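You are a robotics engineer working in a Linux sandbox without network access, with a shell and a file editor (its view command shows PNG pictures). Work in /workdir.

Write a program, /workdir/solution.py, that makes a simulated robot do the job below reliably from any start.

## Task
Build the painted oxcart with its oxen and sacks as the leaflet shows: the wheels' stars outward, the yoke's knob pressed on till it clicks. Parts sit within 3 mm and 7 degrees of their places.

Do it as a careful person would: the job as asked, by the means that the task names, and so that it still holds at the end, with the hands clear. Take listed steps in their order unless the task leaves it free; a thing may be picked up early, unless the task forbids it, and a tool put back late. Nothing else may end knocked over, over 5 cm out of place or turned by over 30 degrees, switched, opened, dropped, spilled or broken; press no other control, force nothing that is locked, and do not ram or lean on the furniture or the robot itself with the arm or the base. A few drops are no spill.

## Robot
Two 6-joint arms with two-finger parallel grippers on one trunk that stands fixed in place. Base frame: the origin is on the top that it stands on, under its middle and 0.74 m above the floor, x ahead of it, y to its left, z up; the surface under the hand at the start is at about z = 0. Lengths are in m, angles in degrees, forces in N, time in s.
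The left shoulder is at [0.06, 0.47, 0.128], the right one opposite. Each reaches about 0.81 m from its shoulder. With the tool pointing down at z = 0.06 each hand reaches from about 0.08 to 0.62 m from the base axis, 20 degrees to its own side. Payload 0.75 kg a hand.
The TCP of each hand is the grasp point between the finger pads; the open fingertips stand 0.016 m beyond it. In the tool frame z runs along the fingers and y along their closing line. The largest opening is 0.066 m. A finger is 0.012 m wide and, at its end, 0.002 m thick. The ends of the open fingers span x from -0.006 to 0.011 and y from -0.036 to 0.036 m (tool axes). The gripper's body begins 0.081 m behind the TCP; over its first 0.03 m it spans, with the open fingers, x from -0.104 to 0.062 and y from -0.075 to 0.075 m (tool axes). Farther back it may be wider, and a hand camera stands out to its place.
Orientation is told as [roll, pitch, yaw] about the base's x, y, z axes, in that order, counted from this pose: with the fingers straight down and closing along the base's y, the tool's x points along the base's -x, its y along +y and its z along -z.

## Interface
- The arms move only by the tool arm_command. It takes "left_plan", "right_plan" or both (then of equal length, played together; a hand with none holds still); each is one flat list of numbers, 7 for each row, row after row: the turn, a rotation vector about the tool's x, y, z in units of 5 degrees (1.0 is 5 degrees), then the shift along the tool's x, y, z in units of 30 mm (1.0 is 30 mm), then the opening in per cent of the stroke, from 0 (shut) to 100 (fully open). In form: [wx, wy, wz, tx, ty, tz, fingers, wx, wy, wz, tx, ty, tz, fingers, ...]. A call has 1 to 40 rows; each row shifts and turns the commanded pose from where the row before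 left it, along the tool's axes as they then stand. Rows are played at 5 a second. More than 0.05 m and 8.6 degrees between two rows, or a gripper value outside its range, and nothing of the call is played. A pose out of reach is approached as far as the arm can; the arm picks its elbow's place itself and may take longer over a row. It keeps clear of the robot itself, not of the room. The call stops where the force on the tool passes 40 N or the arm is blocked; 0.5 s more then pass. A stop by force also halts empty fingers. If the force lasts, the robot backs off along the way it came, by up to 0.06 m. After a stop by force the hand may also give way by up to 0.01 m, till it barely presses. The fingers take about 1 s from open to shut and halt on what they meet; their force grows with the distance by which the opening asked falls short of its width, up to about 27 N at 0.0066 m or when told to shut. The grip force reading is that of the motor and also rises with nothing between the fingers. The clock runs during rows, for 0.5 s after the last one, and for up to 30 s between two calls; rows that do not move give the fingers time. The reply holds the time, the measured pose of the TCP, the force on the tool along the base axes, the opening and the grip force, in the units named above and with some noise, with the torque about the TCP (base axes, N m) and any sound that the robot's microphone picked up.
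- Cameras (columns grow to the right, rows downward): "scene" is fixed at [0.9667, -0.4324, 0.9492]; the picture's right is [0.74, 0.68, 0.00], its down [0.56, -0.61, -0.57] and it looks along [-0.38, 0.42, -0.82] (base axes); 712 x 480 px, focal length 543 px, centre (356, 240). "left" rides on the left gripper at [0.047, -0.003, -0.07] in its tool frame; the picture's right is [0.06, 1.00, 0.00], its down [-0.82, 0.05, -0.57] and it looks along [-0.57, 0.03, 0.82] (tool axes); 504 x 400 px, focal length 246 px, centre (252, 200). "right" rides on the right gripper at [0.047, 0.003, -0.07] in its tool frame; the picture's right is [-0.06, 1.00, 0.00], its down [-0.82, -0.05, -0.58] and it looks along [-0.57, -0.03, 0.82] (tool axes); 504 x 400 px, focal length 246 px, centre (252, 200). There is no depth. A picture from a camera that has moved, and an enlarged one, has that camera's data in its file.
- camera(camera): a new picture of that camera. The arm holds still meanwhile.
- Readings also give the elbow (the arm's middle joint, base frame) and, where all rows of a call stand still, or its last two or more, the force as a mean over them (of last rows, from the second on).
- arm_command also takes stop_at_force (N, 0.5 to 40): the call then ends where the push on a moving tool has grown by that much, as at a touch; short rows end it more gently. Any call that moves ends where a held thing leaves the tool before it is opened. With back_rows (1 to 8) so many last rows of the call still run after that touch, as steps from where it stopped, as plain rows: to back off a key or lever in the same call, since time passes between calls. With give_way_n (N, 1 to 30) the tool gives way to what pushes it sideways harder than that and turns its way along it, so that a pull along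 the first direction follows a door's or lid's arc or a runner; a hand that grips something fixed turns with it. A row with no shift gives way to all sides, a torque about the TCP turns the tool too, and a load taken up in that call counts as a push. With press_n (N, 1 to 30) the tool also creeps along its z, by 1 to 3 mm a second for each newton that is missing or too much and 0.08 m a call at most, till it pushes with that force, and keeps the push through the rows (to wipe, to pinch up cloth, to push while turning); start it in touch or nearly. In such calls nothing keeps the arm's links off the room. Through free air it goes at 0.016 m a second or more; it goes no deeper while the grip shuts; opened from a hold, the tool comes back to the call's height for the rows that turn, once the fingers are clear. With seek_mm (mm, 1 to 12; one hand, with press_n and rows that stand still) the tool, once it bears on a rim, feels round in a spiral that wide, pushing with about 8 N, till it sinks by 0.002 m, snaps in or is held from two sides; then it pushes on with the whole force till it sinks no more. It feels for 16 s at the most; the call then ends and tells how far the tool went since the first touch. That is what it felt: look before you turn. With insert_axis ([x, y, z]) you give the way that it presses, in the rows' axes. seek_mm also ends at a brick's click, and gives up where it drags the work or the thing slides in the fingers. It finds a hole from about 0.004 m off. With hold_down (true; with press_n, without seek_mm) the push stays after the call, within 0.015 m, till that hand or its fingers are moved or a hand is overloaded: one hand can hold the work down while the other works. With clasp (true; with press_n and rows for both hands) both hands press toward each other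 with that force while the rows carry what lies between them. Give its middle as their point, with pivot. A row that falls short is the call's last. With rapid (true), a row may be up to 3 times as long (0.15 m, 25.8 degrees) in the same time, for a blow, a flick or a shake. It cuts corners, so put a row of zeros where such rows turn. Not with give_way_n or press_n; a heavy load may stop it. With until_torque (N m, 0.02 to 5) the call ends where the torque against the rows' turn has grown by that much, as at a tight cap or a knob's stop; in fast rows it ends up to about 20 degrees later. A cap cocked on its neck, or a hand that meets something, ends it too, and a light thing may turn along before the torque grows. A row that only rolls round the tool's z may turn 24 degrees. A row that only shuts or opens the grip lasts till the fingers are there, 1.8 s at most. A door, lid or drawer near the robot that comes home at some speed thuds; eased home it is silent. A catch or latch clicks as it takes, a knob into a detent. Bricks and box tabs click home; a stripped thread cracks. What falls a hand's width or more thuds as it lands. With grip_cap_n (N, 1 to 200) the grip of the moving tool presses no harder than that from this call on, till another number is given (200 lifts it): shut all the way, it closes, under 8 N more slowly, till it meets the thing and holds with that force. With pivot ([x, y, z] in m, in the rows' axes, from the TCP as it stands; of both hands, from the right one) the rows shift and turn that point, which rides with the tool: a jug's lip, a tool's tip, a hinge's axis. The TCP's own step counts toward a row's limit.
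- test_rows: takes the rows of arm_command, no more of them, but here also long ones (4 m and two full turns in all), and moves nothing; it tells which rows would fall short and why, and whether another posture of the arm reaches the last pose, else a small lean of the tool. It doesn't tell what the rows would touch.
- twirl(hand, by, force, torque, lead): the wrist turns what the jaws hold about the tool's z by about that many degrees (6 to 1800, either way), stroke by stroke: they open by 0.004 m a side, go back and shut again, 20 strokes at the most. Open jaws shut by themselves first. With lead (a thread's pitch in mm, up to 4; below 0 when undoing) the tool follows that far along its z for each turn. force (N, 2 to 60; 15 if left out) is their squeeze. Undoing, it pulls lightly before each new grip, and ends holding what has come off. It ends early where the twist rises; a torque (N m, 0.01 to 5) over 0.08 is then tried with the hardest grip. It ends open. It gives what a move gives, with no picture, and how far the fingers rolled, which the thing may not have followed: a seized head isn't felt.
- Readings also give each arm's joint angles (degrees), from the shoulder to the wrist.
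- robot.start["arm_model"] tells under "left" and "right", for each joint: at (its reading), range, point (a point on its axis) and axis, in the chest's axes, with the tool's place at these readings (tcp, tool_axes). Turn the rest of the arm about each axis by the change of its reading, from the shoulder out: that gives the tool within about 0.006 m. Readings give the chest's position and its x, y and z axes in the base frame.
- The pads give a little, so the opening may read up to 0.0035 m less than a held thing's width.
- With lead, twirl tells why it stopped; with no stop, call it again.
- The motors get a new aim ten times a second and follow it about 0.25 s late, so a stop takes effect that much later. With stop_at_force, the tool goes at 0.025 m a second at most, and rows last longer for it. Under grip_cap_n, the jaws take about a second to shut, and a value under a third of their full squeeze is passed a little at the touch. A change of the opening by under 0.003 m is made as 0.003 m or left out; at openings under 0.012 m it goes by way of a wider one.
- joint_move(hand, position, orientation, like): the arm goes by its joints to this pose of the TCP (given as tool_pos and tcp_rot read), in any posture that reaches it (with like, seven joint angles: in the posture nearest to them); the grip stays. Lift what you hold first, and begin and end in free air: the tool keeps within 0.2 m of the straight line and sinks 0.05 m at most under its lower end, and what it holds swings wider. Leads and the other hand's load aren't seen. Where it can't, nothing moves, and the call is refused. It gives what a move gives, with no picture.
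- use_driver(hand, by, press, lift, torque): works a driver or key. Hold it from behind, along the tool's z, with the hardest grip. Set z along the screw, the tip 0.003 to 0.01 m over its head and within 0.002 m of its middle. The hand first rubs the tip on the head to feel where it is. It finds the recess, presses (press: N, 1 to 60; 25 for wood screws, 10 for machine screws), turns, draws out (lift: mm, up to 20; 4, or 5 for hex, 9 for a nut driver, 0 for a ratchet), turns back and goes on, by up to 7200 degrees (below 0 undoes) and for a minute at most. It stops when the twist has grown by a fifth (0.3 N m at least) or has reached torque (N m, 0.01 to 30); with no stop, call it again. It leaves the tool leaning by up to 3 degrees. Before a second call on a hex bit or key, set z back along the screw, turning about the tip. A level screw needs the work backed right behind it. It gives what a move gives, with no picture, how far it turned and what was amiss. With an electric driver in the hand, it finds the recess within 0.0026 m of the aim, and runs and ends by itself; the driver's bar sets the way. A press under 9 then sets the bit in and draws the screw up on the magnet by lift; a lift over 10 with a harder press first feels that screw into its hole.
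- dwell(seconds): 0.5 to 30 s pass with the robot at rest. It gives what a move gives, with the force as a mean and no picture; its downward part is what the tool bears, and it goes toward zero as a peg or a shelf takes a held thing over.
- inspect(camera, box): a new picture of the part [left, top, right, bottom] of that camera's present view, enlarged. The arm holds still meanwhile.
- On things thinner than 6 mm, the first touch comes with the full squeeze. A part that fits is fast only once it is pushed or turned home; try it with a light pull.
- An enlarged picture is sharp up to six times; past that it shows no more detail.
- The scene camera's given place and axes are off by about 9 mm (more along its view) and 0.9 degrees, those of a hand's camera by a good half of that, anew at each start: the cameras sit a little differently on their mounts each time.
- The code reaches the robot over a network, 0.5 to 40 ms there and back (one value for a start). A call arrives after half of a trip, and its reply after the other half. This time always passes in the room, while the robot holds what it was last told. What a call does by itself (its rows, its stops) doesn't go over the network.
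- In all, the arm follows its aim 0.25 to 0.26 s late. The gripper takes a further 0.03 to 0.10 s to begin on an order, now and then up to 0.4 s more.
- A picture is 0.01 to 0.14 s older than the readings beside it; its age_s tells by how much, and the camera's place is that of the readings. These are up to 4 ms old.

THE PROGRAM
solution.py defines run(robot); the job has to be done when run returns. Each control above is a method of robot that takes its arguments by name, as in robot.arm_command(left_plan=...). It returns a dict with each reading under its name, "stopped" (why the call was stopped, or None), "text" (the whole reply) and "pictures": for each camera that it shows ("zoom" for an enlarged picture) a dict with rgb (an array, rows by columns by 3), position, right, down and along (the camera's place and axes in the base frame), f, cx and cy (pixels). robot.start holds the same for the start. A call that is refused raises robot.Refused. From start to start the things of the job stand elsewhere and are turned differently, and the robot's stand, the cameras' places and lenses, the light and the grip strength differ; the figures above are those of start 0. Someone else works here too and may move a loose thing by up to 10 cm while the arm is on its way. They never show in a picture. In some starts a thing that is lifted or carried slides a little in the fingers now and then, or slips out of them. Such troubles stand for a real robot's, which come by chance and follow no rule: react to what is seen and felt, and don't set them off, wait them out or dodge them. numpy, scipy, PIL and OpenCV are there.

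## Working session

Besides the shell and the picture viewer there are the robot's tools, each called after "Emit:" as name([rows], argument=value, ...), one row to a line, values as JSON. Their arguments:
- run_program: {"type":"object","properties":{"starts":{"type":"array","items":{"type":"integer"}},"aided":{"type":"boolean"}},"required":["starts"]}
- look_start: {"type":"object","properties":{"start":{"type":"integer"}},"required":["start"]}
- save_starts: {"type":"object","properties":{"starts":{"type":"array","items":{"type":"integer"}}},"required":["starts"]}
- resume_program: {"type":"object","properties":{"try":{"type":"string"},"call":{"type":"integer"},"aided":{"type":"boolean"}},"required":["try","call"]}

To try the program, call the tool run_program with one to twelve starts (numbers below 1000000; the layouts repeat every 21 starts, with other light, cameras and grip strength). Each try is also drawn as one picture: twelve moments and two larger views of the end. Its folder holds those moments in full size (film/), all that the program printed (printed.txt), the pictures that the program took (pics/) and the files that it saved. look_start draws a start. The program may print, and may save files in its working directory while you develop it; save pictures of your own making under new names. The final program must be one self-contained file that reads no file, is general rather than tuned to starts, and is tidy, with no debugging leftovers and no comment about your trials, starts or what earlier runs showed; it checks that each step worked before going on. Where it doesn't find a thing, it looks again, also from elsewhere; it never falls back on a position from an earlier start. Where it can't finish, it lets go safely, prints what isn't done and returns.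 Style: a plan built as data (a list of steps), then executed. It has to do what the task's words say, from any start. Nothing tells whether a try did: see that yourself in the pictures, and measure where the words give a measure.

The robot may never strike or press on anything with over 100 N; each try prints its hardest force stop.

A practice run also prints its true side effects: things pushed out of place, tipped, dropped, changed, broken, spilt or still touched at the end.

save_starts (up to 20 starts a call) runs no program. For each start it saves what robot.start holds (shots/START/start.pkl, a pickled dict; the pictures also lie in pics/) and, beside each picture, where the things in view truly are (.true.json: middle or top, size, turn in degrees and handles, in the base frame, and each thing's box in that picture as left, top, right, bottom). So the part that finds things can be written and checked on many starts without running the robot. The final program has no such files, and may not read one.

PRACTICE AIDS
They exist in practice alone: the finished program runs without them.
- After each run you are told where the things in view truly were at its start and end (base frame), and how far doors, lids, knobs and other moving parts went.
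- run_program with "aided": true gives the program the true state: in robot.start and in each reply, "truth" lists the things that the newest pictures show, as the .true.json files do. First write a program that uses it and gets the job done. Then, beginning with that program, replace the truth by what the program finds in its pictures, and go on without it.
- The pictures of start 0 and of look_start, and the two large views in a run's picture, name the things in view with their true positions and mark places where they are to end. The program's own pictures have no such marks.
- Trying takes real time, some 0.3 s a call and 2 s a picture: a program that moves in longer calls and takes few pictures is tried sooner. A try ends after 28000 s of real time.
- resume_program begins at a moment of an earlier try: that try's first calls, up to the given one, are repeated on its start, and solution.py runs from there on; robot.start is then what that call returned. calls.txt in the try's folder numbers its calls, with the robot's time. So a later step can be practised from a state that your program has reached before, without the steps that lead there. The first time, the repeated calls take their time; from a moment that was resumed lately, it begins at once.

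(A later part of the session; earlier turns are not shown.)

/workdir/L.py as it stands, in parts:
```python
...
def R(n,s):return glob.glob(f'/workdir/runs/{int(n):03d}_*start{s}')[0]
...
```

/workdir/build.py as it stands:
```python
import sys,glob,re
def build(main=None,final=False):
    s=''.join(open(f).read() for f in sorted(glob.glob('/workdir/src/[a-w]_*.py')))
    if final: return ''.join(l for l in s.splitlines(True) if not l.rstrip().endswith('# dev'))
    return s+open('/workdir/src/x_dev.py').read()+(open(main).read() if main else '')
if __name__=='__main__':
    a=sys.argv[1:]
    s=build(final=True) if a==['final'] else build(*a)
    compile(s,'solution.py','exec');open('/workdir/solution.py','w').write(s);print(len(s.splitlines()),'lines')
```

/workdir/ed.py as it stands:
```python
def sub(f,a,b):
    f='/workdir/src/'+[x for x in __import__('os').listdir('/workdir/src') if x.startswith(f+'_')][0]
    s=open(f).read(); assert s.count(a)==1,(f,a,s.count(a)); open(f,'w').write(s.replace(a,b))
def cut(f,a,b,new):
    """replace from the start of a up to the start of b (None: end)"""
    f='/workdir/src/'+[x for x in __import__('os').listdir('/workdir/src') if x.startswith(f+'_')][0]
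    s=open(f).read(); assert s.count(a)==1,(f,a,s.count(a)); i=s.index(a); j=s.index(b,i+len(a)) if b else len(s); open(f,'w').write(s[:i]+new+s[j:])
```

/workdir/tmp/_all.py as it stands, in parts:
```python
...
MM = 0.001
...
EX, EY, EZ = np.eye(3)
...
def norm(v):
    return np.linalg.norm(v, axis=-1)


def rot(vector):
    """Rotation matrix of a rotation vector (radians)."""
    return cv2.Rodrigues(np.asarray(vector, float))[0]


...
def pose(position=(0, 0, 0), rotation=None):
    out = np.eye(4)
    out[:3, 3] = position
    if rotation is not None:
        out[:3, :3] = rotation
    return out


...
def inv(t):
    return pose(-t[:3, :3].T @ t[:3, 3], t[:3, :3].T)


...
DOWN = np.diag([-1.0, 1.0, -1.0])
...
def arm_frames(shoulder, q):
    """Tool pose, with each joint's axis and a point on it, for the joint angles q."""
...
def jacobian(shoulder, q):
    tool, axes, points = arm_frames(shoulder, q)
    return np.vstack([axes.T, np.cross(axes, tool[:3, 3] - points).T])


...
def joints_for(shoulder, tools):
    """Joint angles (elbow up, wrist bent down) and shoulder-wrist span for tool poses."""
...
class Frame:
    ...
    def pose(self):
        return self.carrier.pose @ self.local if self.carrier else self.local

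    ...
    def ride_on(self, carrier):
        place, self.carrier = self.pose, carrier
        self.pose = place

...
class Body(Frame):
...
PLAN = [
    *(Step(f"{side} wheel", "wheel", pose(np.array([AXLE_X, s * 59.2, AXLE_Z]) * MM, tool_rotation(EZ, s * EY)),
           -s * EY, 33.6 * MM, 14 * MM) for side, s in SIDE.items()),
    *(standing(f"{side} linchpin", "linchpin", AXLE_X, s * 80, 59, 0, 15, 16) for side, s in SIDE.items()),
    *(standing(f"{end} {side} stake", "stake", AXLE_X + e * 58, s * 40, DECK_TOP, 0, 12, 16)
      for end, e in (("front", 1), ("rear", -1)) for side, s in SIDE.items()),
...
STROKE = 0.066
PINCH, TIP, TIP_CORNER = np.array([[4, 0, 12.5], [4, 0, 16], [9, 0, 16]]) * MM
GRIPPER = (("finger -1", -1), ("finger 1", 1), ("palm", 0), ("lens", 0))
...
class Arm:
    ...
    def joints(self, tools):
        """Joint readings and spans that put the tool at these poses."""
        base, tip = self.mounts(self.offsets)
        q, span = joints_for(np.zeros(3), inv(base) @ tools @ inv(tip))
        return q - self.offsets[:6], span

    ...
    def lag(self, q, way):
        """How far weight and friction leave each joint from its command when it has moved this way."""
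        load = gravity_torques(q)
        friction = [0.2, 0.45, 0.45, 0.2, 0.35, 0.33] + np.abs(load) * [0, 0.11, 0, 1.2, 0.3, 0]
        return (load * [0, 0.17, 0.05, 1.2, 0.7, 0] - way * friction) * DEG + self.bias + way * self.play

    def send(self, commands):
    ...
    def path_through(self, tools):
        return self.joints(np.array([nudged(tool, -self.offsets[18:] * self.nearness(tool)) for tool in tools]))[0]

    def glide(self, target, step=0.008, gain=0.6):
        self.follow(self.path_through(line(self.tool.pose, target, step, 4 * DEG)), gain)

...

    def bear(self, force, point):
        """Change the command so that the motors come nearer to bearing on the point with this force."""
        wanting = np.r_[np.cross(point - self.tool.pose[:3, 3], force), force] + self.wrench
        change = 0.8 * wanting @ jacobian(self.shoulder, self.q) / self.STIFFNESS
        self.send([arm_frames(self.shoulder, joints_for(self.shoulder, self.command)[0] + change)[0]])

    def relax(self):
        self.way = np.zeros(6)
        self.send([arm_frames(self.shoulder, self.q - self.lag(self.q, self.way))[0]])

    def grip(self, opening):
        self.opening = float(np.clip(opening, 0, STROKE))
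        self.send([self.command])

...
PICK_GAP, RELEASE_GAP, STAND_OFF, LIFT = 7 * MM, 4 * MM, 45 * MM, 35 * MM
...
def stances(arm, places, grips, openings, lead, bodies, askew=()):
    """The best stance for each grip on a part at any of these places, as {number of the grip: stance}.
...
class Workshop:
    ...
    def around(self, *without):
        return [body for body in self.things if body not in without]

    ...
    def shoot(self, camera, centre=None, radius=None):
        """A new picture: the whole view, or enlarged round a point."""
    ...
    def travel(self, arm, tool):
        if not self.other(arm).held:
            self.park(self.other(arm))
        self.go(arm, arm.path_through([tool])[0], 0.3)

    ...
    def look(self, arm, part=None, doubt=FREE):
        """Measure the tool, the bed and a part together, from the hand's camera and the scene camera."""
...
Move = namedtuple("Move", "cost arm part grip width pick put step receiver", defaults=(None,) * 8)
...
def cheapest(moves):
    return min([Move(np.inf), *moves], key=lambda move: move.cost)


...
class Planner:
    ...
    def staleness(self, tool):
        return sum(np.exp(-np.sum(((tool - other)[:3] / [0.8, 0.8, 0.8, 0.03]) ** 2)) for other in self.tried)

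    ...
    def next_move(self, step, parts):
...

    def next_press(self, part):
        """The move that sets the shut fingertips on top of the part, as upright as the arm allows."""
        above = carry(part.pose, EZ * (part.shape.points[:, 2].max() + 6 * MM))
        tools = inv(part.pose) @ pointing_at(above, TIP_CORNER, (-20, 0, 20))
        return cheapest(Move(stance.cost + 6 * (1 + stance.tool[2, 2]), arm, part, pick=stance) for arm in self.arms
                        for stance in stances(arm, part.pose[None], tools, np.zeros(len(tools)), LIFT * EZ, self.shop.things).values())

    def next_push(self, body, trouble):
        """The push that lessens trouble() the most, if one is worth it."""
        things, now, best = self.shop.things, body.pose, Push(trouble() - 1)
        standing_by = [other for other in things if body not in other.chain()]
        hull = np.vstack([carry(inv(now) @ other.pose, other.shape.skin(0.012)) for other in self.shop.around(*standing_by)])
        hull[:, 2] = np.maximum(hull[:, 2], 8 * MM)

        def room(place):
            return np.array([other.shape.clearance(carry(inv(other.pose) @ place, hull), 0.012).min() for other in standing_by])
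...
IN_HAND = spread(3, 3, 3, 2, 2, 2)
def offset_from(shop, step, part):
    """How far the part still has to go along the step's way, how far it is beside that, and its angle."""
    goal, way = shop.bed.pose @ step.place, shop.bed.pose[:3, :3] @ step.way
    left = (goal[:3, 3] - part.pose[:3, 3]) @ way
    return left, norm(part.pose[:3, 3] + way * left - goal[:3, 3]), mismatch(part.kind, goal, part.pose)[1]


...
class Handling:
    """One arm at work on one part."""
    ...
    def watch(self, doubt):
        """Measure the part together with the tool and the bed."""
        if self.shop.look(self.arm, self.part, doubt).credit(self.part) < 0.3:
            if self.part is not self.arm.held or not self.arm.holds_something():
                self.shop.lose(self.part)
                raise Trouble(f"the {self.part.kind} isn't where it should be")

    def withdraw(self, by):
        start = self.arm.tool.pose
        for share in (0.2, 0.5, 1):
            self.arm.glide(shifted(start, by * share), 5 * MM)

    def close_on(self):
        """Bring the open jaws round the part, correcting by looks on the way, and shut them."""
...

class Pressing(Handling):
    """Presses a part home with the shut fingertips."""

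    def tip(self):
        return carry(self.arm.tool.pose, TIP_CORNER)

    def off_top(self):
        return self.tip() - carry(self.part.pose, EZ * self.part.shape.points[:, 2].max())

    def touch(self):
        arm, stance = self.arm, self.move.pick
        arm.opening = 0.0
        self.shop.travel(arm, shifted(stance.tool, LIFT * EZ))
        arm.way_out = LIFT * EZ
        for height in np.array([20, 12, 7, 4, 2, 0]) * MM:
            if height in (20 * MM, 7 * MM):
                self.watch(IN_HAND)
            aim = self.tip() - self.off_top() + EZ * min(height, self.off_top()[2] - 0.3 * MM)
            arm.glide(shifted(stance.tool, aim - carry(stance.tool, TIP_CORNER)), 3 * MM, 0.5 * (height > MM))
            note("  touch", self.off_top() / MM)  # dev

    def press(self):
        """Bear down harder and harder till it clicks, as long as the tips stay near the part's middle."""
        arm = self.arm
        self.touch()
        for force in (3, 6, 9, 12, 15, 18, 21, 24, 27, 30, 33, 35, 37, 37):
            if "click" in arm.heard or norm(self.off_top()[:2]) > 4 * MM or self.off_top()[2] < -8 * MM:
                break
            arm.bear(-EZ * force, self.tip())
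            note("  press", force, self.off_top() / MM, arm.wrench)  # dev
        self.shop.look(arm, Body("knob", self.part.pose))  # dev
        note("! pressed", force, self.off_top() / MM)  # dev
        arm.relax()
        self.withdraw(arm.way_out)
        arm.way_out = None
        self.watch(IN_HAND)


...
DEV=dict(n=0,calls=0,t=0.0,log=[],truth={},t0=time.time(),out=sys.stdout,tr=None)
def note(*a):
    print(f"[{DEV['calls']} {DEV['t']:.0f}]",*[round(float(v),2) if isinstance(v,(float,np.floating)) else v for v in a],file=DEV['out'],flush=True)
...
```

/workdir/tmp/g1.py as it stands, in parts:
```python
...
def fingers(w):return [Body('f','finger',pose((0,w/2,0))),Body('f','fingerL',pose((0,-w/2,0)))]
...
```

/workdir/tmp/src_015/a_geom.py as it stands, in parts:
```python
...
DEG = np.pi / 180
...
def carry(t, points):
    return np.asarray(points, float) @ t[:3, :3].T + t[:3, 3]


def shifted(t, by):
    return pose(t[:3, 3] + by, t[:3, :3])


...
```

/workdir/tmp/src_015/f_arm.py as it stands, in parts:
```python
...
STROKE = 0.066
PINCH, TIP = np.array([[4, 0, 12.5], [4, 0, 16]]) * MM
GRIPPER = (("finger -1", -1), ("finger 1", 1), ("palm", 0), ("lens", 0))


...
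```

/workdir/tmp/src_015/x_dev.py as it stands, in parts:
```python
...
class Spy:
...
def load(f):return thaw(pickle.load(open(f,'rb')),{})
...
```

```bash
cd /workdir && cat >> src/x_dev.py <<'E'
def resumed(robot,f):
    robot=Spy(robot);shop,b=load(f);shop.robot=robot
    for a in shop.arms.values():a.robot=robot
    return shop,b
E
./py - <<'E'
from ed import *
cut('f','    def bear(self, force, point):','    def relax(self):','''    def bear(self, force, point, q):
        """Command the joints so far beyond these angles that they bear on the point with this force."""
        torques = np.r_[np.cross(point - self.tool.pose[:3, 3], force), force] @ jacobian(self.shoulder, q + self.offsets[:6])
        self.send([arm_frames(self.shoulder, q - self.lag(q, 0) + torques / self.STIFFNESS)[0]])

''')
E
cat > tmp/r1.py <<'E'
def run(robot):
    shop,b=resumed(robot,'/workdir/runs/017_start4/at2002.pkl')
    knob=[p for p in shop.things if p.kind=='knob'][0]
    p=Pressing(shop,b.planner.next_press(knob));arm=p.arm
    p.touch();q=arm.q
    for F in range(3,40,3):
        arm.bear(-EZ*F,p.tip(),q)
        d=(joints_for(arm.shoulder,arm.command)[0]-arm.q)
        print(F,p.off_top()/MM,arm.wrench[3:],'tau',-arm.wrench@jacobian(arm.shoulder,arm.q),'Kd',d*arm.STIFFNESS,'click' in arm.heard)
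        if norm(p.off_top()[:2])>7*MM:break
    shop.look(arm,Body('knob',knob.pose))
    for F in (20,10):arm.bear(-EZ*F,p.tip(),q)
    arm.relax();p.withdraw(LIFT*EZ);p.watch(IN_HAND);print(offset_from(shop,PLAN[-1],knob),[l for l in arm.heard.splitlines() if 'click' in l])
E
ls runs/017_start4/at200*; python3 build.py tmp/r1.py
```

```text
runs/017_start4/at2002.pkl
2236 lines
```

Emit:
resume_program(try="runs/017_start4", call=2002, aided=true)

```text
start 4: the program ran to its end; ended at 1852 s after 34 calls; force stops 0; side effects: none; picture: runs/018_start4/film.png
truly, at the start (base frame, m): oxcart bed middle [0.476, 0.036, 0.056], turned 87.0 degrees; oxcart wheel middle [0.399, -0.365, 0.061], turned -88.0 degrees; linchpin middle [0.337, -0.318, 0.025], turned -94.0 degrees; grooved stake middle [0.5, -0.296, 0.045], turned 93.0 degrees; grooved stake middle [0.497, -0.236, 0.045], turned 93.0 degrees; cart side middle [0.395, -0.291, 0.034], turned -177.0 degrees; cart gate middle [0.35, -0.194, 0.04], turned 93.0 degrees; toy coffee sack middle [0.436, -0.209, 0.044], turned 37.0 degrees; white ox middle [0.573, -0.159, 0.05], turned -169.0 degrees; oxcart wheel middle [0.408, 0.457, 0.061], turned -83.0 degrees; linchpin middle [0.635, 0.279, 0.025], turned -167.0 degrees; grooved stake middle [0.521, 0.407, 0.045], turned 97.0 degrees; grooved stake middle [0.528, 0.348, 0.045], turned 97.0 degrees; cart side middle [0.418, 0.384, 0.034], turned -173.0 degrees; cart gate middle [0.39, 0.28, 0.04], turned 97.0 degrees; toy coffee sack middle [0.464, 0.317, 0.044], turned 94.0 degrees
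truly, at the end (base frame, m): oxcart bed middle [0.419, 0.016, 0.056], turned 86.0 degrees; oxcart wheel middle [0.34, -0.042, 0.068], turned 176.0 degrees; linchpin middle [0.339, -0.058, 0.074], turned -87.0 degrees; grooved stake middle [0.399, -0.022, 0.112], turned 174.0 degrees; grooved stake middle [0.283, -0.015, 0.112], turned 175.0 degrees; cart side middle [0.342, -0.019, 0.116], turned -4.0 degrees; cart gate middle [0.286, 0.026, 0.122], turned 86.0 degrees; toy coffee sack middle [0.316, 0.023, 0.126], turned 53.0 degrees; white ox middle [0.503, -0.029, 0.057], turned 87.0 degrees; grooved stake middle [0.404, 0.058, 0.112], turned -4.0 degrees; grooved stake middle [0.289, 0.065, 0.112], turned -4.0 degrees; cart side middle [0.346, 0.061, 0.116], turned 176.0 degrees; cart gate middle [0.402, 0.018, 0.122], turned 86.0 degrees; toy coffee sack middle [0.372, 0.019, 0.126], turned 72.0 degrees; black ox middle [0.509, 0.05, 0.057], turned 86.0 degrees; ox yoke middle [0.533, 0.009, 0.099], turned 86.0 degrees
3 [-0.54  0.49  1.3 ] [-3.5  3.2 -0.4] tau [ 0.18  0.11 -0.76  0.07 -0.43 -0.01] Kd [ 0.22 -7.95  2.98 -0.7  -0.15  0.13] False
6 [-1.24  1.42  1.27] [ 12.4 -11.4  10.3] tau [-0.41  6.35  7.43 -0.28  3.63  0.06] Kd [ 0.22 -5.13  3.24 -0.81  0.2   0.13] False
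9 [-2.67  3.15  0.54] [-3.9  2.1  6.3] tau [0.85 4.53 2.23 0.14 0.56 0.05] Kd [ 0.22 -2.8   4.63 -0.79  0.09  0.14] False
12 [-3.59  3.97 -0.29] [ 6.7 -6.1 12.6] tau [-0.16  8.51  7.48 -0.23  3.35  0.06] Kd [ 0.25 -0.86  6.06 -0.95  0.19  0.14] False
15 [-4.95  5.86 -1.1 ] [-1.3  2.  14. ] tau [-0.32  9.53  5.86 -0.26  1.77  0.06] Kd [ 0.24  1.62  7.07 -0.95  0.15  0.15] False
(np.float64(0.0017610564021104552), np.float64(0.00010395308617035732), np.float64(0.03609984541644388)) []
```

```bash
cd /workdir && tail -22 runs/018_start4/trace.txt | head -14 | sed 's/.* w / /' | cut -c1-150; cat src/a_geom.py | sed -n '95,173p'
cat > tmp/r1.py <<'E'
def run(robot):
    shop,b=resumed(robot,'/workdir/runs/017_start4/at2002.pkl')
    knob=[p for p in shop.things if p.kind=='knob'][0]
    p=Pressing(shop,b.planner.next_press(knob));arm=p.arm
    p.touch()
    def cmd():return joints_for(arm.shoulder,arm.command)[0]
    def go(c,tag):
        arm.send([arm_frames(arm.shoulder,c)[0]])
        print(tag,p.off_top()/MM,arm.wrench[3:],'d',((cmd()-arm.q)/DEG)[[1,2,4]],'click' in arm.heard)
    for k in range(12):
        if (cmd()-arm.q)[1]>0.9*DEG:break
        go(cmd()+np.eye(6)[1]*0.3*DEG,'t')
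    R0=arm.tool.pose
    for F in range(2,34,2):
        ff=np.r_[np.cross(p.tip()-arm.tool.pose[:3,3],-EZ),-EZ]@jacobian(arm.shoulder,arm.q)/arm.STIFFNESS
        goal=shifted(R0,p.tip()-p.off_top()*[1,1,0]-carry(R0,TIP_CORNER))
        go(cmd()+2*ff+0.6*(arm.path_through([goal])[0]-arm.q),F)
        if norm(p.off_top()[:2])>6*MM or 'click' in arm.heard:break
    shop.look(arm,Body('knob',knob.pose))
    arm.relax();p.withdraw(LIFT*EZ);p.watch(IN_HAND);print(offset_from(shop,PLAN[-1],knob),[l for l in arm.heard.splitlines() if 'click' in l])
E
python3 build.py tmp/r1.py
```

```text
 0.0 24.9 F [16.0, -14.9, 3.1] b [-0.33  0.95 -0.57  0.49  0.47 -0.57]  
 0.0 25.3 F [2.0, -2.6, 5.0] b [-0.32  0.78 -0.55  0.58  0.43 -0.67]  
 0.0 25.1 F [-5.6, 5.8, 0.9] b [-0.31  0.65 -0.4   0.56  0.29 -0.71]  
 0.0 25.4 F [1.5, -1.5, 4.7] b [-0.31  0.68 -0.39  0.6   0.26 -0.7 ]  
 0.0 24.9 F [-0.3, -0.9, 2.6] b [-0.3   0.71 -0.53  0.6   0.3  -0.69]  
 0.0 25.2 F [2.0, -1.8, 4.6] b [-0.29  0.7  -0.55  0.58  0.31 -0.68]  
 0.0 25.3 F [-0.5, 2.1, 4.3] b [-0.29  0.68 -0.61  0.55  0.42 -0.68]  
 0.0 25.4 F [-3.5, 3.2, -0.4] b [-0.29  0.68 -0.61  0.55  0.42 -0.68]  
 0.0 25.1 F [12.4, -11.4, 10.3] b [-0.29  0.68 -0.61  0.55  0.42 -0.68]  
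 0.0 25.3 F [-3.9, 2.1, 6.3] b [-0.29  0.68 -0.61  0.55  0.42 -0.68]  
 0.0 25.3 F [6.7, -6.1, 12.6] b [-0.29  0.68 -0.61  0.55  0.42 -0.68]  
 0.0 25.5 F [-1.3, 2.0, 14.0] b [-0.29  0.68 -0.61  0.55  0.42 -0.68]  
 0.0 25.6 F [-4.7, 5.1, 15.9] b [-0.29  0.68 -0.61  0.55  0.42 -0.68]  
 0.0 25.2 F [2.4, -1.5, 4.5] b [-0.29  0.68 -0.61  0.55  0.42 -0.68]  

def spread(*sizes):
    """Covariance of a pose from its spreads: three in degrees, three in mm."""
    return np.diag((TWIST_UNITS * sizes) ** 2)


def tool_rotation(closing, approach):
    z = unit(approach)
    y = unit(closing - z * (closing @ z))
    return np.stack([np.cross(y, z), y, z], 1)


# ---------------------------------------------------------------- arm kinematics

DOWN = np.diag([-1.0, 1.0, -1.0])
UPPER_ARM, UPPER_BEND, FOREARM, WRIST = 0.3059, 11.22 * DEG, 0.300, 0.1998
JOINT_LOW = np.array([-100, -60, -80, -150, 15, -160]) * DEG
JOINT_HIGH = np.array([100, 67, 70, 150, 118, 160]) * DEG
FLANGE = np.array([[0.0, 0, 1], [0, 1, 0], [-1, 0, 0]])


def arm_frames(shoulder, q):
    """Tool pose, with each joint's axis and a point on it, for the joint angles q."""
    axes, points = [], []
    r, p = np.eye(3), np.array(shoulder, float)
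    upper = UPPER_ARM * np.array([np.sin(UPPER_BEND), 0, np.cos(UPPER_BEND)])
    links = (0 * EX, upper, 0 * EX, FOREARM * EX, 0 * EX, WRIST * EX)
    for axis, angle, link in zip((EZ, EY, EY, EX, EY, EX), q, links):
        axes.append(r @ axis)
        points.append(p)
        r = r @ rot(axis * angle)
        p = p + r @ link
    return pose(p, r @ FLANGE), np.array(axes), np.array(points)


def jacobian(shoulder, q):
    tool, axes, points = arm_frames(shoulder, q)
    return np.vstack([axes.T, np.cross(axes, tool[:3, 3] - points).T])


def gravity_torques(q):
    tool, axes, points = arm_frames((0, 0, 0), q)
    links = ((0.8, 0.3 * points[1] + 0.7 * points[2], 1), (0.75, 0.38 * points[2] + 0.62 * points[4], 2),
             (0.75, 0.6 * points[4] + 0.4 * tool[:3, 3], 5))
    return sum(mass * (np.cross(centre - points, -9.8 * EZ) * axes).sum(1) * (np.arange(6) <= last)
               for mass, centre, last in links)


def joints_for(shoulder, tools):
    """Joint angles (elbow up, wrist bent down) and shoulder-wrist span for tool poses."""
    tools = np.asarray(tools)
    w = tools[..., :3, 3] - WRIST * tools[..., :3, 2] - shoulder
    span = norm(w)
    d = np.clip(span, 0.05, UPPER_ARM + FOREARM - 1e-6)
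    q1 = np.arctan2(w[..., 1], w[..., 0])
    lift = np.arccos((UPPER_ARM ** 2 + d ** 2 - FOREARM ** 2) / (2 * UPPER_ARM * d))
    inner = np.arccos((UPPER_ARM ** 2 + FOREARM ** 2 - d ** 2) / (2 * UPPER_ARM * FOREARM))
    q2 = np.arctan2(np.hypot(w[..., 0], w[..., 1]), w[..., 2]) - lift - UPPER_BEND
    q3 = np.pi / 2 - inner + UPPER_BEND
    s1, c1, s, c = np.sin(q1), np.cos(q1), np.sin(q2 + q3), np.cos(q2 + q3)
    fore = np.stack([np.stack([c1 * c, s1 * c, -s], -1), np.stack([-s1, c1, 0 * s], -1),
                     np.stack([c1 * s, s1 * s, c], -1)], -2)
    m = fore @ tools[..., :3, :3] @ FLANGE.T
    q4 = np.arctan2(m[..., 1, 0], -m[..., 2, 0])
    q5 = np.arccos(np.clip(m[..., 0, 0], -1, 1))
    q6 = np.arctan2(m[..., 0, 1], m[..., 0, 2])
    return np.stack([q1, q2, q3, q4, q5, q6], -1), span


def read_joints(reply, hand):
    """The reply's joint angles in the sense that arm_frames uses."""
    a = np.array(reply[hand + "_joint angles"])[[0, 1, 3, 4, 5, 6]] * DEG
    s = -SIDE[hand]
    return a * [s, 1, 1, s, 1, s] - [0, 0, np.pi / 2, 0, 0, 0]


def read_tool(reply, hand):
    turn = Rotation.from_euler("xyz", reply[hand + "_tcp_rot"], degrees=True).as_matrix()
    return pose(reply[hand + "_tool_pos"], turn @ DOWN)
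2243 lines
```

Emit:
resume_program(try="runs/017_start4", call=2002, aided=true)

```text
start 4: the program ran to its end; ended at 1855 s after 38 calls; force stops 0; side effects: none; picture: runs/019_start4/film.png
truly, at the start (base frame, m): oxcart bed middle [0.476, 0.036, 0.056], turned 87.0 degrees; oxcart wheel middle [0.399, -0.365, 0.061], turned -88.0 degrees; linchpin middle [0.337, -0.318, 0.025], turned -94.0 degrees; grooved stake middle [0.5, -0.296, 0.045], turned 93.0 degrees; grooved stake middle [0.497, -0.236, 0.045], turned 93.0 degrees; cart side middle [0.395, -0.291, 0.034], turned -177.0 degrees; cart gate middle [0.35, -0.194, 0.04], turned 93.0 degrees; toy coffee sack middle [0.436, -0.209, 0.044], turned 37.0 degrees; white ox middle [0.573, -0.159, 0.05], turned -169.0 degrees; oxcart wheel middle [0.408, 0.457, 0.061], turned -83.0 degrees; linchpin middle [0.635, 0.279, 0.025], turned -167.0 degrees; grooved stake middle [0.521, 0.407, 0.045], turned 97.0 degrees; grooved stake middle [0.528, 0.348, 0.045], turned 97.0 degrees; cart side middle [0.418, 0.384, 0.034], turned -173.0 degrees; cart gate middle [0.39, 0.28, 0.04], turned 97.0 degrees; toy coffee sack middle [0.464, 0.317, 0.044], turned 94.0 degrees
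truly, at the end (base frame, m): oxcart bed middle [0.419, 0.016, 0.056], turned 86.0 degrees; oxcart wheel middle [0.34, -0.042, 0.068], turned 176.0 degrees; linchpin middle [0.339, -0.058, 0.074], turned -87.0 degrees; grooved stake middle [0.399, -0.022, 0.112], turned 174.0 degrees; grooved stake middle [0.283, -0.015, 0.112], turned 175.0 degrees; cart side middle [0.342, -0.019, 0.116], turned -4.0 degrees; cart gate middle [0.286, 0.026, 0.122], turned 86.0 degrees; toy coffee sack middle [0.316, 0.023, 0.126], turned 53.0 degrees; white ox middle [0.503, -0.029, 0.057], turned 87.0 degrees; grooved stake middle [0.404, 0.058, 0.112], turned -4.0 degrees; grooved stake middle [0.289, 0.065, 0.112], turned -4.0 degrees; cart side middle [0.346, 0.061, 0.116], turned 176.0 degrees; cart gate middle [0.402, 0.018, 0.122], turned 86.0 degrees; toy coffee sack middle [0.372, 0.019, 0.126], turned 72.0 degrees; black ox middle [0.509, 0.05, 0.057], turned 86.0 degrees; ox yoke middle [0.533, 0.009, 0.099], turned 86.0 degrees
t [ 0.72 -0.09  1.47] [-0.2  1.3  7.3] d [-0.32  0.23 -0.35] False
t [ 0.82 -0.19  1.27] [-8.5  7.8  6.6] d [-0.04  0.23 -0.3 ] False
t [ 1.27 -0.81  1.27] [-11.7  12.1   5.4] d [ 0.11  0.46 -0.32] False
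t [ 1.92 -1.23  1.27] [-0.3  0.6  9.9] d [ 0.31  0.58 -0.22] False
t [ 3.58 -1.56  0.74] [-1.9  3.7 10.6] d [0.43 0.64 0.18] False
t [10.33  3.81 -4.31] [-4.8  9.1  8.2] d [0.13 0.89 0.29] False
t [10.82  4.36 -4.64] [ 5.7 -2.7 11.7] d [0.41 0.87 0.3 ] False
t [10.85  4.09 -4.55] [-4.7  9.5  9. ] d [0.64 1.03 0.17] False
t [11.06  4.1  -4.66] [-0.5  4.2 14.9] d [0.9  1.08 0.16] False
t [11.21  3.78 -4.75] [-1.3  6.5 12.9] d [1.18 1.05 0.3 ] False
2 [10.13  5.11 -4.55] [ 18.4 -10.3  20.7] d [1.18 1.79 0.61] False
(np.float64(0.0018292810340272095), np.float64(0.00016502342109224686), np.float64(0.03314011391412288)) []
```

```bash
cd /workdir && cat > tmp/r1.py <<'E'
def run(robot):
    shop,b=resumed(robot,'/workdir/runs/017_start4/at2002.pkl')
    knob=[p for p in shop.things if p.kind=='knob'][0]
    m=b.planner.next_move(PLAN[-1],[knob]);p=Handling(shop,m);arm=p.arm
    p.close_on();p.watch(IN_HAND);K0=knob.pose
    def cmd():return joints_for(arm.shoulder,arm.command)[0]
    def off():return carry(arm.tool.pose,TIP)-K0[:3,3]
    def go(c,tag):
        arm.send([arm_frames(arm.shoulder,c)[0]])
        print(tag,off()/MM,arm.wrench[3:],'d',((cmd()-arm.q)/DEG)[[1,2,4]],'p %.1f'%(np.arccos(-arm.tool.pose[2,2])/DEG),arm.width,'click' in arm.heard)
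    R0=arm.tool.pose;o0=off()
    for F in range(3,52,3):
        ff=np.r_[np.cross(R0[:3,:3]@TIP,-EZ),-EZ]@jacobian(arm.shoulder,arm.q)/arm.STIFFNESS
        if (cmd()-arm.q)[1]<0.3*DEG:ff=ff*np.eye(6)[1]
        goal=shifted(R0,(off()-o0)*EZ)
        try:go(cmd()+3*ff+0.6*(arm.path_through([goal])[0]-arm.q),F)
        except Trouble as t:print(t);break
        if norm(off()-o0)>6*MM or 'click' in arm.heard:break
    p.watch(IN_HAND)
    arm.relax();knob.ride_on(None);arm.held=None;arm.grip(.03);p.withdraw(LIFT*EZ);p.watch(IN_HAND);print(offset_from(shop,PLAN[-1],knob),[l for l in arm.heard.splitlines() if 'click' in l])
E
python3 build.py tmp/r1.py
```

```text
2243 lines
```

Emit:
resume_program(try="runs/017_start4", call=2002, aided=true)

```text
start 4: the program ran to its end; ended at 1874 s after 47 calls; force stops 1, the hardest at 41 N; side effects: none; picture: runs/020_start4/film.png
truly, at the start (base frame, m): oxcart bed middle [0.476, 0.036, 0.056], turned 87.0 degrees; oxcart wheel middle [0.399, -0.365, 0.061], turned -88.0 degrees; linchpin middle [0.337, -0.318, 0.025], turned -94.0 degrees; grooved stake middle [0.5, -0.296, 0.045], turned 93.0 degrees; grooved stake middle [0.497, -0.236, 0.045], turned 93.0 degrees; cart side middle [0.395, -0.291, 0.034], turned -177.0 degrees; cart gate middle [0.35, -0.194, 0.04], turned 93.0 degrees; toy coffee sack middle [0.436, -0.209, 0.044], turned 37.0 degrees; white ox middle [0.573, -0.159, 0.05], turned -169.0 degrees; oxcart wheel middle [0.408, 0.457, 0.061], turned -83.0 degrees; linchpin middle [0.635, 0.279, 0.025], turned -167.0 degrees; grooved stake middle [0.521, 0.407, 0.045], turned 97.0 degrees; grooved stake middle [0.528, 0.348, 0.045], turned 97.0 degrees; cart side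 middle [0.418, 0.384, 0.034], turned -173.0 degrees; cart gate middle [0.39, 0.28, 0.04], turned 97.0 degrees; toy coffee sack middle [0.464, 0.317, 0.044], turned 94.0 degrees
truly, at the end (base frame, m): oxcart bed middle [0.419, 0.016, 0.056], turned 86.0 degrees; oxcart wheel middle [0.34, -0.042, 0.068], turned 176.0 degrees; linchpin middle [0.339, -0.058, 0.074], turned -87.0 degrees; grooved stake middle [0.399, -0.023, 0.112], turned 174.0 degrees; cart side middle [0.342, -0.019, 0.116], turned -4.0 degrees; cart gate middle [0.287, 0.026, 0.122], turned 86.0 degrees; toy coffee sack middle [0.317, 0.023, 0.126], turned 53.0 degrees; white ox middle [0.504, -0.029, 0.057], turned 87.0 degrees; grooved stake middle [0.289, 0.065, 0.112], turned -4.0 degrees; cart side middle [0.346, 0.061, 0.116], turned 176.0 degrees; black ox middle [0.509, 0.05, 0.057], turned 86.0 degrees; ox yoke middle [0.533, 0.008, 0.099], turned 86.0 degrees; yoke knob middle [0.533, 0.008, 0.111], turned -159.0 degrees; left cart board middle [0.477, -0.252, 0.016], turned 93.0 degrees; oxcart leaflet middle [0.142, 0.018, 0.133], turned 93.0 degrees; right cart board middle [0.506, 0.361, 0.016], turned 97.0 degrees
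3 [1.38 2.9  5.08] [-3.5 -4.5  6.6] d [-0.64  0.07 -0.38] p 52.1 0.0145 False
6 [1.38 3.17 4.26] [-15.  -13.8   5.7] d [-0.3   0.04 -0.14] p 52.1 0.0145 False
9 [1.37 3.25 4.16] [-15.7 -13.5   7. ] d [ 0.08  0.24 -0.09] p 51.8 0.0145 False
12 [1.51 3.51 4.  ] [-19.2 -16.8  10.1] d [ 0.38  0.43 -0.09] p 51.9 0.0145 False
15 [1.78 3.81 3.79] [-13.7 -12.1  11.6] d [0.51 1.22 0.02] p 52.0 0.0145 False
18 [1.79 3.83 3.46] [ 9.9  6.6 17.7] d [0.8  1.57 0.64] p 52.3 0.0145 False
21 [1.21 3.39 2.17] [14.5 10.5 17.8] d [1.08 2.02 1.01] p 51.9 0.0145 False
24 [1.09 3.13 1.91] [22.3 17.9 21. ] d [1.48 2.3  1.49] p 52.1 0.0145 False
27 [1.09 2.63 1.59] [ 7.8  9.8 18.5] d [1.88 2.65 1.87] p 52.0 0.0145 False
30 [1.08 2.54 1.5 ] [21.8 19.4 24.5] d [2.29 3.02 2.2 ] p 52.0 0.0145 False
the right arm was stopped: stopped in row 1 (right hand): the force on the tool passed its limit at 41 N (the readings are from after the stop); the commanded pose is now the measured one
(np.float64(0.00021506911949157993), np.float64(0.000622345479977378), np.float64(0.026452899980827112)) []
```

```bash
cd /workdir && ./py - <<'E'
s=open('tmp/r1.py').read()
s=s.replace("    R0=arm.tool.pose;o0=off()\n","""    R0=arm.tool.pose;o0=off()
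    def tr():shop.shoot('scene',knob.middle,.005);print([t for t in DEV['truth'] if 'yoke' in t['name']])
    tr();arm.heard=''
""").replace("range(3,52,3)","range(3,31,3)").replace("    p.watch(IN_HAND)\n    arm.relax()","    tr();print({l for l in arm.heard.splitlines() if not l.startswith(('left','right','chest','t:'))})\n    arm.relax()")
s=s.replace("print(tag,off()/MM,arm.wrench[3:],","print(tag,off()/MM)#")
s+="    tr()\n"
open('tmp/r1.py','w').write(s)
E
python3 build.py tmp/r1.py
```

```text
2246 lines
```

Emit:
resume_program(try="runs/017_start4", call=2002, aided=true)

```text
start 4: the program ran to its end; ended at 1873 s after 45 calls; force stops 0; side effects: none; picture: runs/021_start4/film.png
truly, at the start (base frame, m): oxcart bed middle [0.476, 0.036, 0.056], turned 87.0 degrees; oxcart wheel middle [0.399, -0.365, 0.061], turned -88.0 degrees; linchpin middle [0.337, -0.318, 0.025], turned -94.0 degrees; grooved stake middle [0.5, -0.296, 0.045], turned 93.0 degrees; grooved stake middle [0.497, -0.236, 0.045], turned 93.0 degrees; cart side middle [0.395, -0.291, 0.034], turned -177.0 degrees; cart gate middle [0.35, -0.194, 0.04], turned 93.0 degrees; toy coffee sack middle [0.436, -0.209, 0.044], turned 37.0 degrees; white ox middle [0.573, -0.159, 0.05], turned -169.0 degrees; oxcart wheel middle [0.408, 0.457, 0.061], turned -83.0 degrees; linchpin middle [0.635, 0.279, 0.025], turned -167.0 degrees; grooved stake middle [0.521, 0.407, 0.045], turned 97.0 degrees; grooved stake middle [0.528, 0.348, 0.045], turned 97.0 degrees; cart side middle [0.418, 0.384, 0.034], turned -173.0 degrees; cart gate middle [0.39, 0.28, 0.04], turned 97.0 degrees; toy coffee sack middle [0.464, 0.317, 0.044], turned 94.0 degrees
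truly, at the end (base frame, m): oxcart bed middle [0.419, 0.017, 0.056], turned 86.0 degrees; oxcart wheel middle [0.34, -0.042, 0.068], turned 176.0 degrees; linchpin middle [0.34, -0.058, 0.074], turned -86.0 degrees; grooved stake middle [0.4, -0.022, 0.112], turned 174.0 degrees; cart gate middle [0.287, 0.025, 0.122], turned 87.0 degrees; toy coffee sack middle [0.317, 0.023, 0.126], turned 53.0 degrees; white ox middle [0.504, -0.028, 0.057], turned 87.0 degrees; grooved stake middle [0.289, 0.065, 0.112], turned -4.0 degrees; cart side middle [0.346, 0.061, 0.116], turned 176.0 degrees; cart gate middle [0.403, 0.018, 0.122], turned 87.0 degrees; toy coffee sack middle [0.373, 0.019, 0.126], turned 72.0 degrees; black ox middle [0.51, 0.051, 0.057], turned 86.0 degrees; ox yoke middle [0.533, 0.009, 0.099], turned 86.0 degrees; yoke knob middle [0.534, 0.01, 0.112], turned -159.0 degrees; left cart board middle [0.477, -0.252, 0.016], turned 93.0 degrees; oxcart leaflet middle [0.142, 0.018, 0.133], turned 93.0 degrees
[{'name': 'ox yoke', 'centre': [0.533, 0.009, 0.099], 'size': [0.134, 0.019, 0.017], 'yaw': 86.0, 'tilt': 0, 'foot_top_z': [0.09, 0.107]}]
3 [0.58 1.22 3.17]
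6 [0.59 1.34 3.02]
9 [1.09 2.1  3.07]
12 [1.72 3.05 2.67]
15 [1.73 3.06 2.57]
18 [1.64 2.95 2.19]
21 [1.56 2.38 2.31]
24 [1.16 1.88 1.88]
27 [0.8  1.23 1.55]
30 [0.81 1.14 1.54]
[{'name': 'ox yoke', 'centre': [0.534, 0.009, 0.099], 'size': [0.134, 0.019, 0.017], 'yaw': 86.0, 'tilt': 0, 'foot_top_z': [0.089, 0.108]}]
set()
(np.float64(0.002599430244560315), np.float64(0.0006010733553154807), np.float64(0.008625553222823134)) []
[{'name': 'ox yoke', 'centre': [0.533, 0.009, 0.099], 'size': [0.134, 0.019, 0.017], 'yaw': 86.0, 'tilt': 0, 'foot_top_z': [0.09, 0.107]}]
```

```bash
cd /workdir && ./py - <<'E'
from L import *
for r in (20,21):
  for f in sorted(glob.glob(R(r,4)+'/look*.pkl')):
    print(r,[ (t['foot_top_z'],t['size'],t['tilt']) for t in load(f)[5] if 'knob' in t['name']])
E
cat > tmp/r1.py <<'E'
def run(robot):
    shop,b=resumed(robot,'/workdir/runs/017_start4/at2002.pkl')
    knob=[p for p in shop.things if p.kind=='knob'][0]
    m=b.planner.next_move(PLAN[-1],[knob])
    T=shifted(m.pick.tool,knob.pose[:3,3]+EZ*12*MM-carry(m.pick.tool,TIP));m=m._replace(pick=m.pick._replace(tool=T),grip=inv(knob.pose)@T)
    p=Handling(shop,m);arm=p.arm
    p.close_on();p.watch(IN_HAND);K0=knob.pose
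    def cmd():return joints_for(arm.shoulder,arm.command)[0]
    def off():return carry(arm.tool.pose,TIP)-K0[:3,3]
    def tr():shop.shoot(arm.hand,knob.middle,.005);return [t['foot_top_z'] for t in DEV['truth'] if 'knob' in t['name']]
    def go(c,tag):
        arm.send([arm_frames(arm.shoulder,c)[0]])
        print(tag,off()/MM,arm.wrench[3:],'d',((cmd()-arm.q)/DEG)[[1,2,4]],arm.width,'click' in arm.heard,tr())
    R0=arm.tool.pose;o0=off()
    for F in range(3,52,3):
        ff=np.r_[np.cross(R0[:3,:3]@TIP,-EZ),-EZ]@jacobian(arm.shoulder,arm.q)/arm.STIFFNESS
        if (cmd()-arm.q)[1]<0.3*DEG:ff=ff*np.eye(6)[1]
        goal=shifted(R0,(off()-o0)*EZ)
        try:go(cmd()+3*ff+0.6*(arm.path_through([goal])[0]-arm.q),F)
        except Trouble as t:print(t);break
        if norm(off()-o0)>6*MM or 'click' in arm.heard:break
    p.watch(IN_HAND)
    arm.relax();knob.ride_on(None);arm.held=None;arm.grip(.03);print(tr());p.withdraw(LIFT*EZ);p.watch(IN_HAND);print(offset_from(shop,PLAN[-1],knob),[l for l in arm.heard.splitlines() if 'click' in l])
E
python3 build.py tmp/r1.py
```

```text
20 []
20 []
20 []
20 []
20 []
21 []
21 []
21 []
21 []
2246 lines
```

Emit:
resume_program(try="runs/017_start4", call=2002, aided=true)

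```text
start 4: the program ran to its end; ended at 1870 s after 51 calls; force stops 0; side effects: none; picture: runs/022_start4/film.png
truly, at the start (base frame, m): oxcart bed middle [0.476, 0.036, 0.056], turned 87.0 degrees; oxcart wheel middle [0.399, -0.365, 0.061], turned -88.0 degrees; linchpin middle [0.337, -0.318, 0.025], turned -94.0 degrees; grooved stake middle [0.5, -0.296, 0.045], turned 93.0 degrees; grooved stake middle [0.497, -0.236, 0.045], turned 93.0 degrees; cart side middle [0.395, -0.291, 0.034], turned -177.0 degrees; cart gate middle [0.35, -0.194, 0.04], turned 93.0 degrees; toy coffee sack middle [0.436, -0.209, 0.044], turned 37.0 degrees; white ox middle [0.573, -0.159, 0.05], turned -169.0 degrees; oxcart wheel middle [0.408, 0.457, 0.061], turned -83.0 degrees; linchpin middle [0.635, 0.279, 0.025], turned -167.0 degrees; grooved stake middle [0.521, 0.407, 0.045], turned 97.0 degrees; grooved stake middle [0.528, 0.348, 0.045], turned 97.0 degrees; cart side middle [0.418, 0.384, 0.034], turned -173.0 degrees; cart gate middle [0.39, 0.28, 0.04], turned 97.0 degrees; toy coffee sack middle [0.464, 0.317, 0.044], turned 94.0 degrees
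truly, at the end (base frame, m): oxcart bed middle [0.419, 0.016, 0.056], turned 86.0 degrees; oxcart wheel middle [0.34, -0.042, 0.068], turned 176.0 degrees; linchpin middle [0.339, -0.058, 0.074], turned -87.0 degrees; grooved stake middle [0.399, -0.022, 0.112], turned 174.0 degrees; cart side middle [0.342, -0.019, 0.116], turned -4.0 degrees; cart gate middle [0.286, 0.026, 0.122], turned 86.0 degrees; white ox middle [0.503, -0.029, 0.057], turned 87.0 degrees; grooved stake middle [0.289, 0.065, 0.112], turned -4.0 degrees; cart side middle [0.346, 0.061, 0.116], turned 176.0 degrees; black ox middle [0.509, 0.05, 0.057], turned 86.0 degrees; ox yoke middle [0.533, 0.009, 0.099], turned 86.0 degrees; yoke knob middle [0.533, 0.009, 0.112], turned -159.0 degrees; left cart board middle [0.477, -0.252, 0.016], turned 93.0 degrees; oxcart leaflet middle [0.142, 0.018, 0.133], turned 93.0 degrees; right cart board middle [0.506, 0.361, 0.016], turned 97.0 degrees; dish cloth middle [0.148, 0.841, 0.11], its own corners [[0.277, 0.723, 0.111], [0.269, 0.962, 0.111], [0.027, 0.956, 0.111], [0.035, 0.717, 0.111]], 100% lying open
3 [ 0.5  -0.52 11.15] [-2.4 -4.9  5.4] d [-0.56 -0.11 -0.24] 0.0144 False []
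6 [ 0.61 -0.23 10.84] [-10.4 -11.1   6.1] d [-0.18 -0.11 -0.05] 0.0144 False []
9 [ 0.69  0.14 10.24] [-16.  -13.4   8. ] d [ 0.06  0.13 -0.13] 0.0144 False []
12 [ 0.66  0.14 10.14] [-10.6 -11.4  10.4] d [ 0.36  0.34 -0.22] 0.0144 False []
15 [0.66 0.21 9.82] [-13.  -11.5  10.8] d [0.59 1.05 0.05] 0.0144 False []
18 [0.57 0.34 9.13] [-2.3 -0.8 13.5] d [0.8  1.67 0.41] 0.0144 False []
21 [-0.47 -1.05  4.98] [11.1  7.  17.3] d [1.03 1.83 0.77] 0.0147 False []
[]
(np.float64(-0.004050187601183964), np.float64(0.0012077937594381057), np.float64(0.06663388085805648)) []
```

```bash
cd /workdir
./py - <<'E'
from ed import *
sub('f','PINCH, TIP, TIP_CORNER = np.array([[4, 0, 12.5], [4, 0, 16], [9, 0, 16]]) * MM','''PINCH, TIP = np.array([[4, 0, 12.5], [4, 0, 16]]) * MM
# Flats of the fingers to press with, each with its z facing out, and the opening that leaves a groove along it.
FLATS = ((pose(TIP), 7 * MM), (pose(np.array([-9, 0, -6]) * MM, rot(EY * -69 * DEG)), 0.0))''')
cut('i','    def next_press(self, part):','    def next_push','''    def next_press(self, part):
        """The move that lays a flat of the fingers on top of the part, as level as the arm allows."""
        above = carry(part.pose, EZ * (part.shape.points[:, 2].max() + 3 * MM))
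        ways = list(itertools.product(FLATS, (0, -5, 5, -10, 10), range(0, 360, 5)))
        tools = np.array([pose(above, rot(EZ * heading * DEG) @ rot(EY * slope * DEG) @ DOWN) @ inv(flat)
                          for (flat, _), slope, heading in ways])
        openings = np.array([opening for (_, opening), _, _ in ways])
        return cheapest(Move(stance.cost + (ways[n][1] / 7) ** 2 + self.staleness(stance.tool), arm, part, ways[n][0][0], pick=stance)
                        for arm in self.arms
                        for n, stance in stances(arm, pose()[None], tools, openings, LIFT * EZ, self.shop.around(part)).items())

''')
cut('j','class Pressing(Handling):','    def press(self):','''class Pressing(Handling):
    """Presses a part home with a flat of the fingers."""

    def flat(self):
        return (self.arm.tool.pose @ self.move.grip)[:3, 3]

    def off_top(self):
        return self.flat() - carry(self.part.pose, EZ * self.part.shape.points[:, 2].max())

    def aim(self, height):
        """The tool pose that has the flat this high over the part."""
        tool = self.move.pick.tool
        return shifted(tool, self.flat() - self.off_top() + EZ * height - (tool @ self.move.grip)[:3, 3])

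    def touch(self):
        arm = self.arm
        arm.opening = self.move.pick.opening
        self.shop.travel(arm, self.aim(LIFT))
        arm.way_out = LIFT * EZ
        for height in np.array([20, 12, 6, 3, 1]) * MM:
            if height in (20 * MM, 6 * MM):
                self.watch(IN_HAND)
            arm.glide(self.aim(min(height, self.off_top()[2] - 0.3 * MM)), 3 * MM, 0.5 * (height > 2 * MM))
            note("  touch", self.off_top() / MM)  # dev

''')
E
./py - <<'E'
from L import *
for s,c in ((0,1542),(3,2024),(4,2002),(5,2125),(6,2054),(7,2148),(10,1790),(12,2096),(18,1879)):
    shop,b=load(R(17,s)+f'/at{c}.pkl');knob=[p for p in shop.things if p.kind=='knob'][0]
    m=b.planner.next_press(knob);print(s,m.arm and (m.arm.hand,round(m.cost,1),m.pick.opening,(m.pick.tool@m.grip)[:3,2],m.arm.joints(m.pick.tool)[0]/DEG))
E
cat > tmp/r1.py <<'E'
def run(robot):
    shop,b=resumed(robot,'/workdir/runs/017_start4/at2002.pkl')
    knob=[p for p in shop.things if p.kind=='knob'][0]
    p=Pressing(shop,b.planner.next_press(knob));arm=p.arm
    p.touch()
    def cmd():return joints_for(arm.shoulder,arm.command)[0]
    def go(c,tag):
        arm.send([arm_frames(arm.shoulder,c)[0]])
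        print(tag,p.off_top()/MM,arm.wrench[3:],'d',((cmd()-arm.q)/DEG)[1:5],'click' in arm.heard)
    for F in range(3,62,3):
        ff=np.r_[np.cross(p.flat()-arm.tool.pose[:3,3],-EZ),-EZ]@jacobian(arm.shoulder,arm.q)/arm.STIFFNESS
        if (cmd()-arm.q)[1]<0.3*DEG:ff=ff*np.eye(6)[1]
        try:go(cmd()+3*ff+0.6*(arm.path_through([p.aim(p.off_top()[2])])[0]-arm.q),F)
        except Trouble as t:print(t);break
        if norm(p.off_top())>14*MM or 'click' in arm.heard:break
    p.watch(IN_HAND)
    arm.relax();p.withdraw(LIFT*EZ);p.watch(IN_HAND);print(offset_from(shop,PLAN[-1],knob),[l for l in arm.heard.splitlines() if 'click' in l])
E
python3 build.py tmp/r1.py
```

```text
0 ('left', np.float64(1.2), np.float64(0.0), array([ 0.,  0., -1.]), array([-34.57,  41.87, -20.25, -77.83,  43.67, -83.35]))
3 ('right', np.float64(1.3), np.float64(0.0), array([ 0., -0., -1.]), array([ 28.36,  43.37, -23.26,  83.2 ,  47.4 ,  79.84]))
4 ('left', np.float64(1.3), np.float64(0.0), array([ 0.,  0., -1.]), array([-33.78,  41.95, -19.89, -80.86,  41.44, -81.25]))
5 ('left', np.float64(0.1), np.float64(0.007), array([ 0.,  0., -1.]), array([-58.99,  22.73, -14.6 ,  -1.3 ,  84.04,  52.55]))
6 ('left', np.float64(1.2), np.float64(0.0), array([ 0., -0., -1.]), array([-33.7 ,  42.93, -22.04, -75.62,  46.58, -82.37]))
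7 ('right', np.float64(1.3), np.float64(0.0), array([ 0., -0., -1.]), array([ 31.77,  41.53, -19.76,  82.31,  43.22,  82.93]))
10 ('right', np.float64(1.3), np.float64(0.0), array([ 0., -0., -1.]), array([ 29.75,  44.  , -24.44,  80.93,  47.33,  78.32]))
12 ('right', np.float64(1.3), np.float64(0.0), array([-0., -0., -1.]), array([ 33.78,  41.87, -20.65,  85.42,  35.36,  80.26]))
18 ('right', np.float64(1.2), np.float64(0.0), array([ 0.,  0., -1.]), array([ 28.11,  42.42, -21.48,  76.76,  55.86,  75.69]))
2250 lines
```

Emit:
resume_program(try="runs/017_start4", call=2002, aided=true)

```text
start 4: the program ran to its end; ended at 1862 s after 38 calls; force stops 1, the hardest at 40 N; side effects: none; picture: runs/023_start4/film.png
truly, at the start (base frame, m): oxcart bed middle [0.476, 0.036, 0.056], turned 87.0 degrees; oxcart wheel middle [0.399, -0.365, 0.061], turned -88.0 degrees; linchpin middle [0.337, -0.318, 0.025], turned -94.0 degrees; grooved stake middle [0.5, -0.296, 0.045], turned 93.0 degrees; grooved stake middle [0.497, -0.236, 0.045], turned 93.0 degrees; cart side middle [0.395, -0.291, 0.034], turned -177.0 degrees; cart gate middle [0.35, -0.194, 0.04], turned 93.0 degrees; toy coffee sack middle [0.436, -0.209, 0.044], turned 37.0 degrees; white ox middle [0.573, -0.159, 0.05], turned -169.0 degrees; oxcart wheel middle [0.408, 0.457, 0.061], turned -83.0 degrees; linchpin middle [0.635, 0.279, 0.025], turned -167.0 degrees; grooved stake middle [0.521, 0.407, 0.045], turned 97.0 degrees; grooved stake middle [0.528, 0.348, 0.045], turned 97.0 degrees; cart side middle [0.418, 0.384, 0.034], turned -173.0 degrees; cart gate middle [0.39, 0.28, 0.04], turned 97.0 degrees; toy coffee sack middle [0.464, 0.317, 0.044], turned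 94.0 degrees
truly, at the end (base frame, m): oxcart bed middle [0.419, 0.016, 0.056], turned 86.0 degrees; oxcart wheel middle [0.34, -0.042, 0.068], turned 176.0 degrees; linchpin middle [0.339, -0.058, 0.074], turned -87.0 degrees; grooved stake middle [0.399, -0.022, 0.112], turned 174.0 degrees; grooved stake middle [0.283, -0.015, 0.112], turned 175.0 degrees; cart side middle [0.342, -0.019, 0.116], turned -4.0 degrees; cart gate middle [0.286, 0.026, 0.122], turned 86.0 degrees; toy coffee sack middle [0.316, 0.023, 0.126], turned 53.0 degrees; white ox middle [0.503, -0.029, 0.057], turned 87.0 degrees; grooved stake middle [0.404, 0.058, 0.112], turned -4.0 degrees; grooved stake middle [0.289, 0.065, 0.112], turned -4.0 degrees; cart side middle [0.346, 0.061, 0.116], turned 176.0 degrees; cart gate middle [0.402, 0.018, 0.122], turned 86.0 degrees; toy coffee sack middle [0.372, 0.019, 0.126], turned 72.0 degrees; black ox middle [0.509, 0.05, 0.057], turned 86.0 degrees; ox yoke middle [0.533, 0.009, 0.099], turned 86.0 degrees
3 [-0.45 -0.72  0.56] [-7.7  5.3  5.1] d [-0.17 -0.31  0.1   0.61] False
6 [-0.38 -0.75  0.48] [-8.2  7.5  6.6] d [ 0.14 -0.32  0.65  0.45] False
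9 [-0.09 -0.96  0.37] [-9.1  8.1  9.2] d [ 0.44 -0.28  1.09  0.44] False
12 [ 0.59 -1.1   0.14] [-10.4   7.3  10.8] d [0.64 0.42 1.13 0.27] False
15 [ 1.01 -1.04 -0.26] [ 4.  -1.  14.3] d [0.87 0.97 1.42 0.27] False
18 [ 0.8  -0.93 -0.95] [ 3.  -2.  17.4] d [1.2  1.33 1.7  0.4 ] False
21 [ 0.86 -0.92 -1.05] [10.5 -6.3 21.3] d [1.52 1.79 1.96 0.43] False
24 [ 0.15 -0.52 -0.74] [ 15.  -12.5  23. ] d [2.04 1.96 2.3  0.47] False
27 [ 0.05 -0.32 -0.75] [ 17.4 -13.9  25. ] d [2.51 2.16 2.72 0.5 ] False
30 [-0.05 -0.12 -0.74] [ 11.6 -13.5  26.5] d [2.98 2.34 3.14 0.45] False
33 [ 0.01 -0.04 -0.84] [ 17.1 -16.8  28.3] d [3.46 2.5  3.58 0.52] False
the left arm was stopped: stopped in row 1 (left hand): the force on the tool passed its limit at 40 N (the readings are from after the stop); the commanded pose is now the measured one
(np.float64(0.0012336700720388233), np.float64(0.0008626481262960747), np.float64(0.04621542151111919)) []
```

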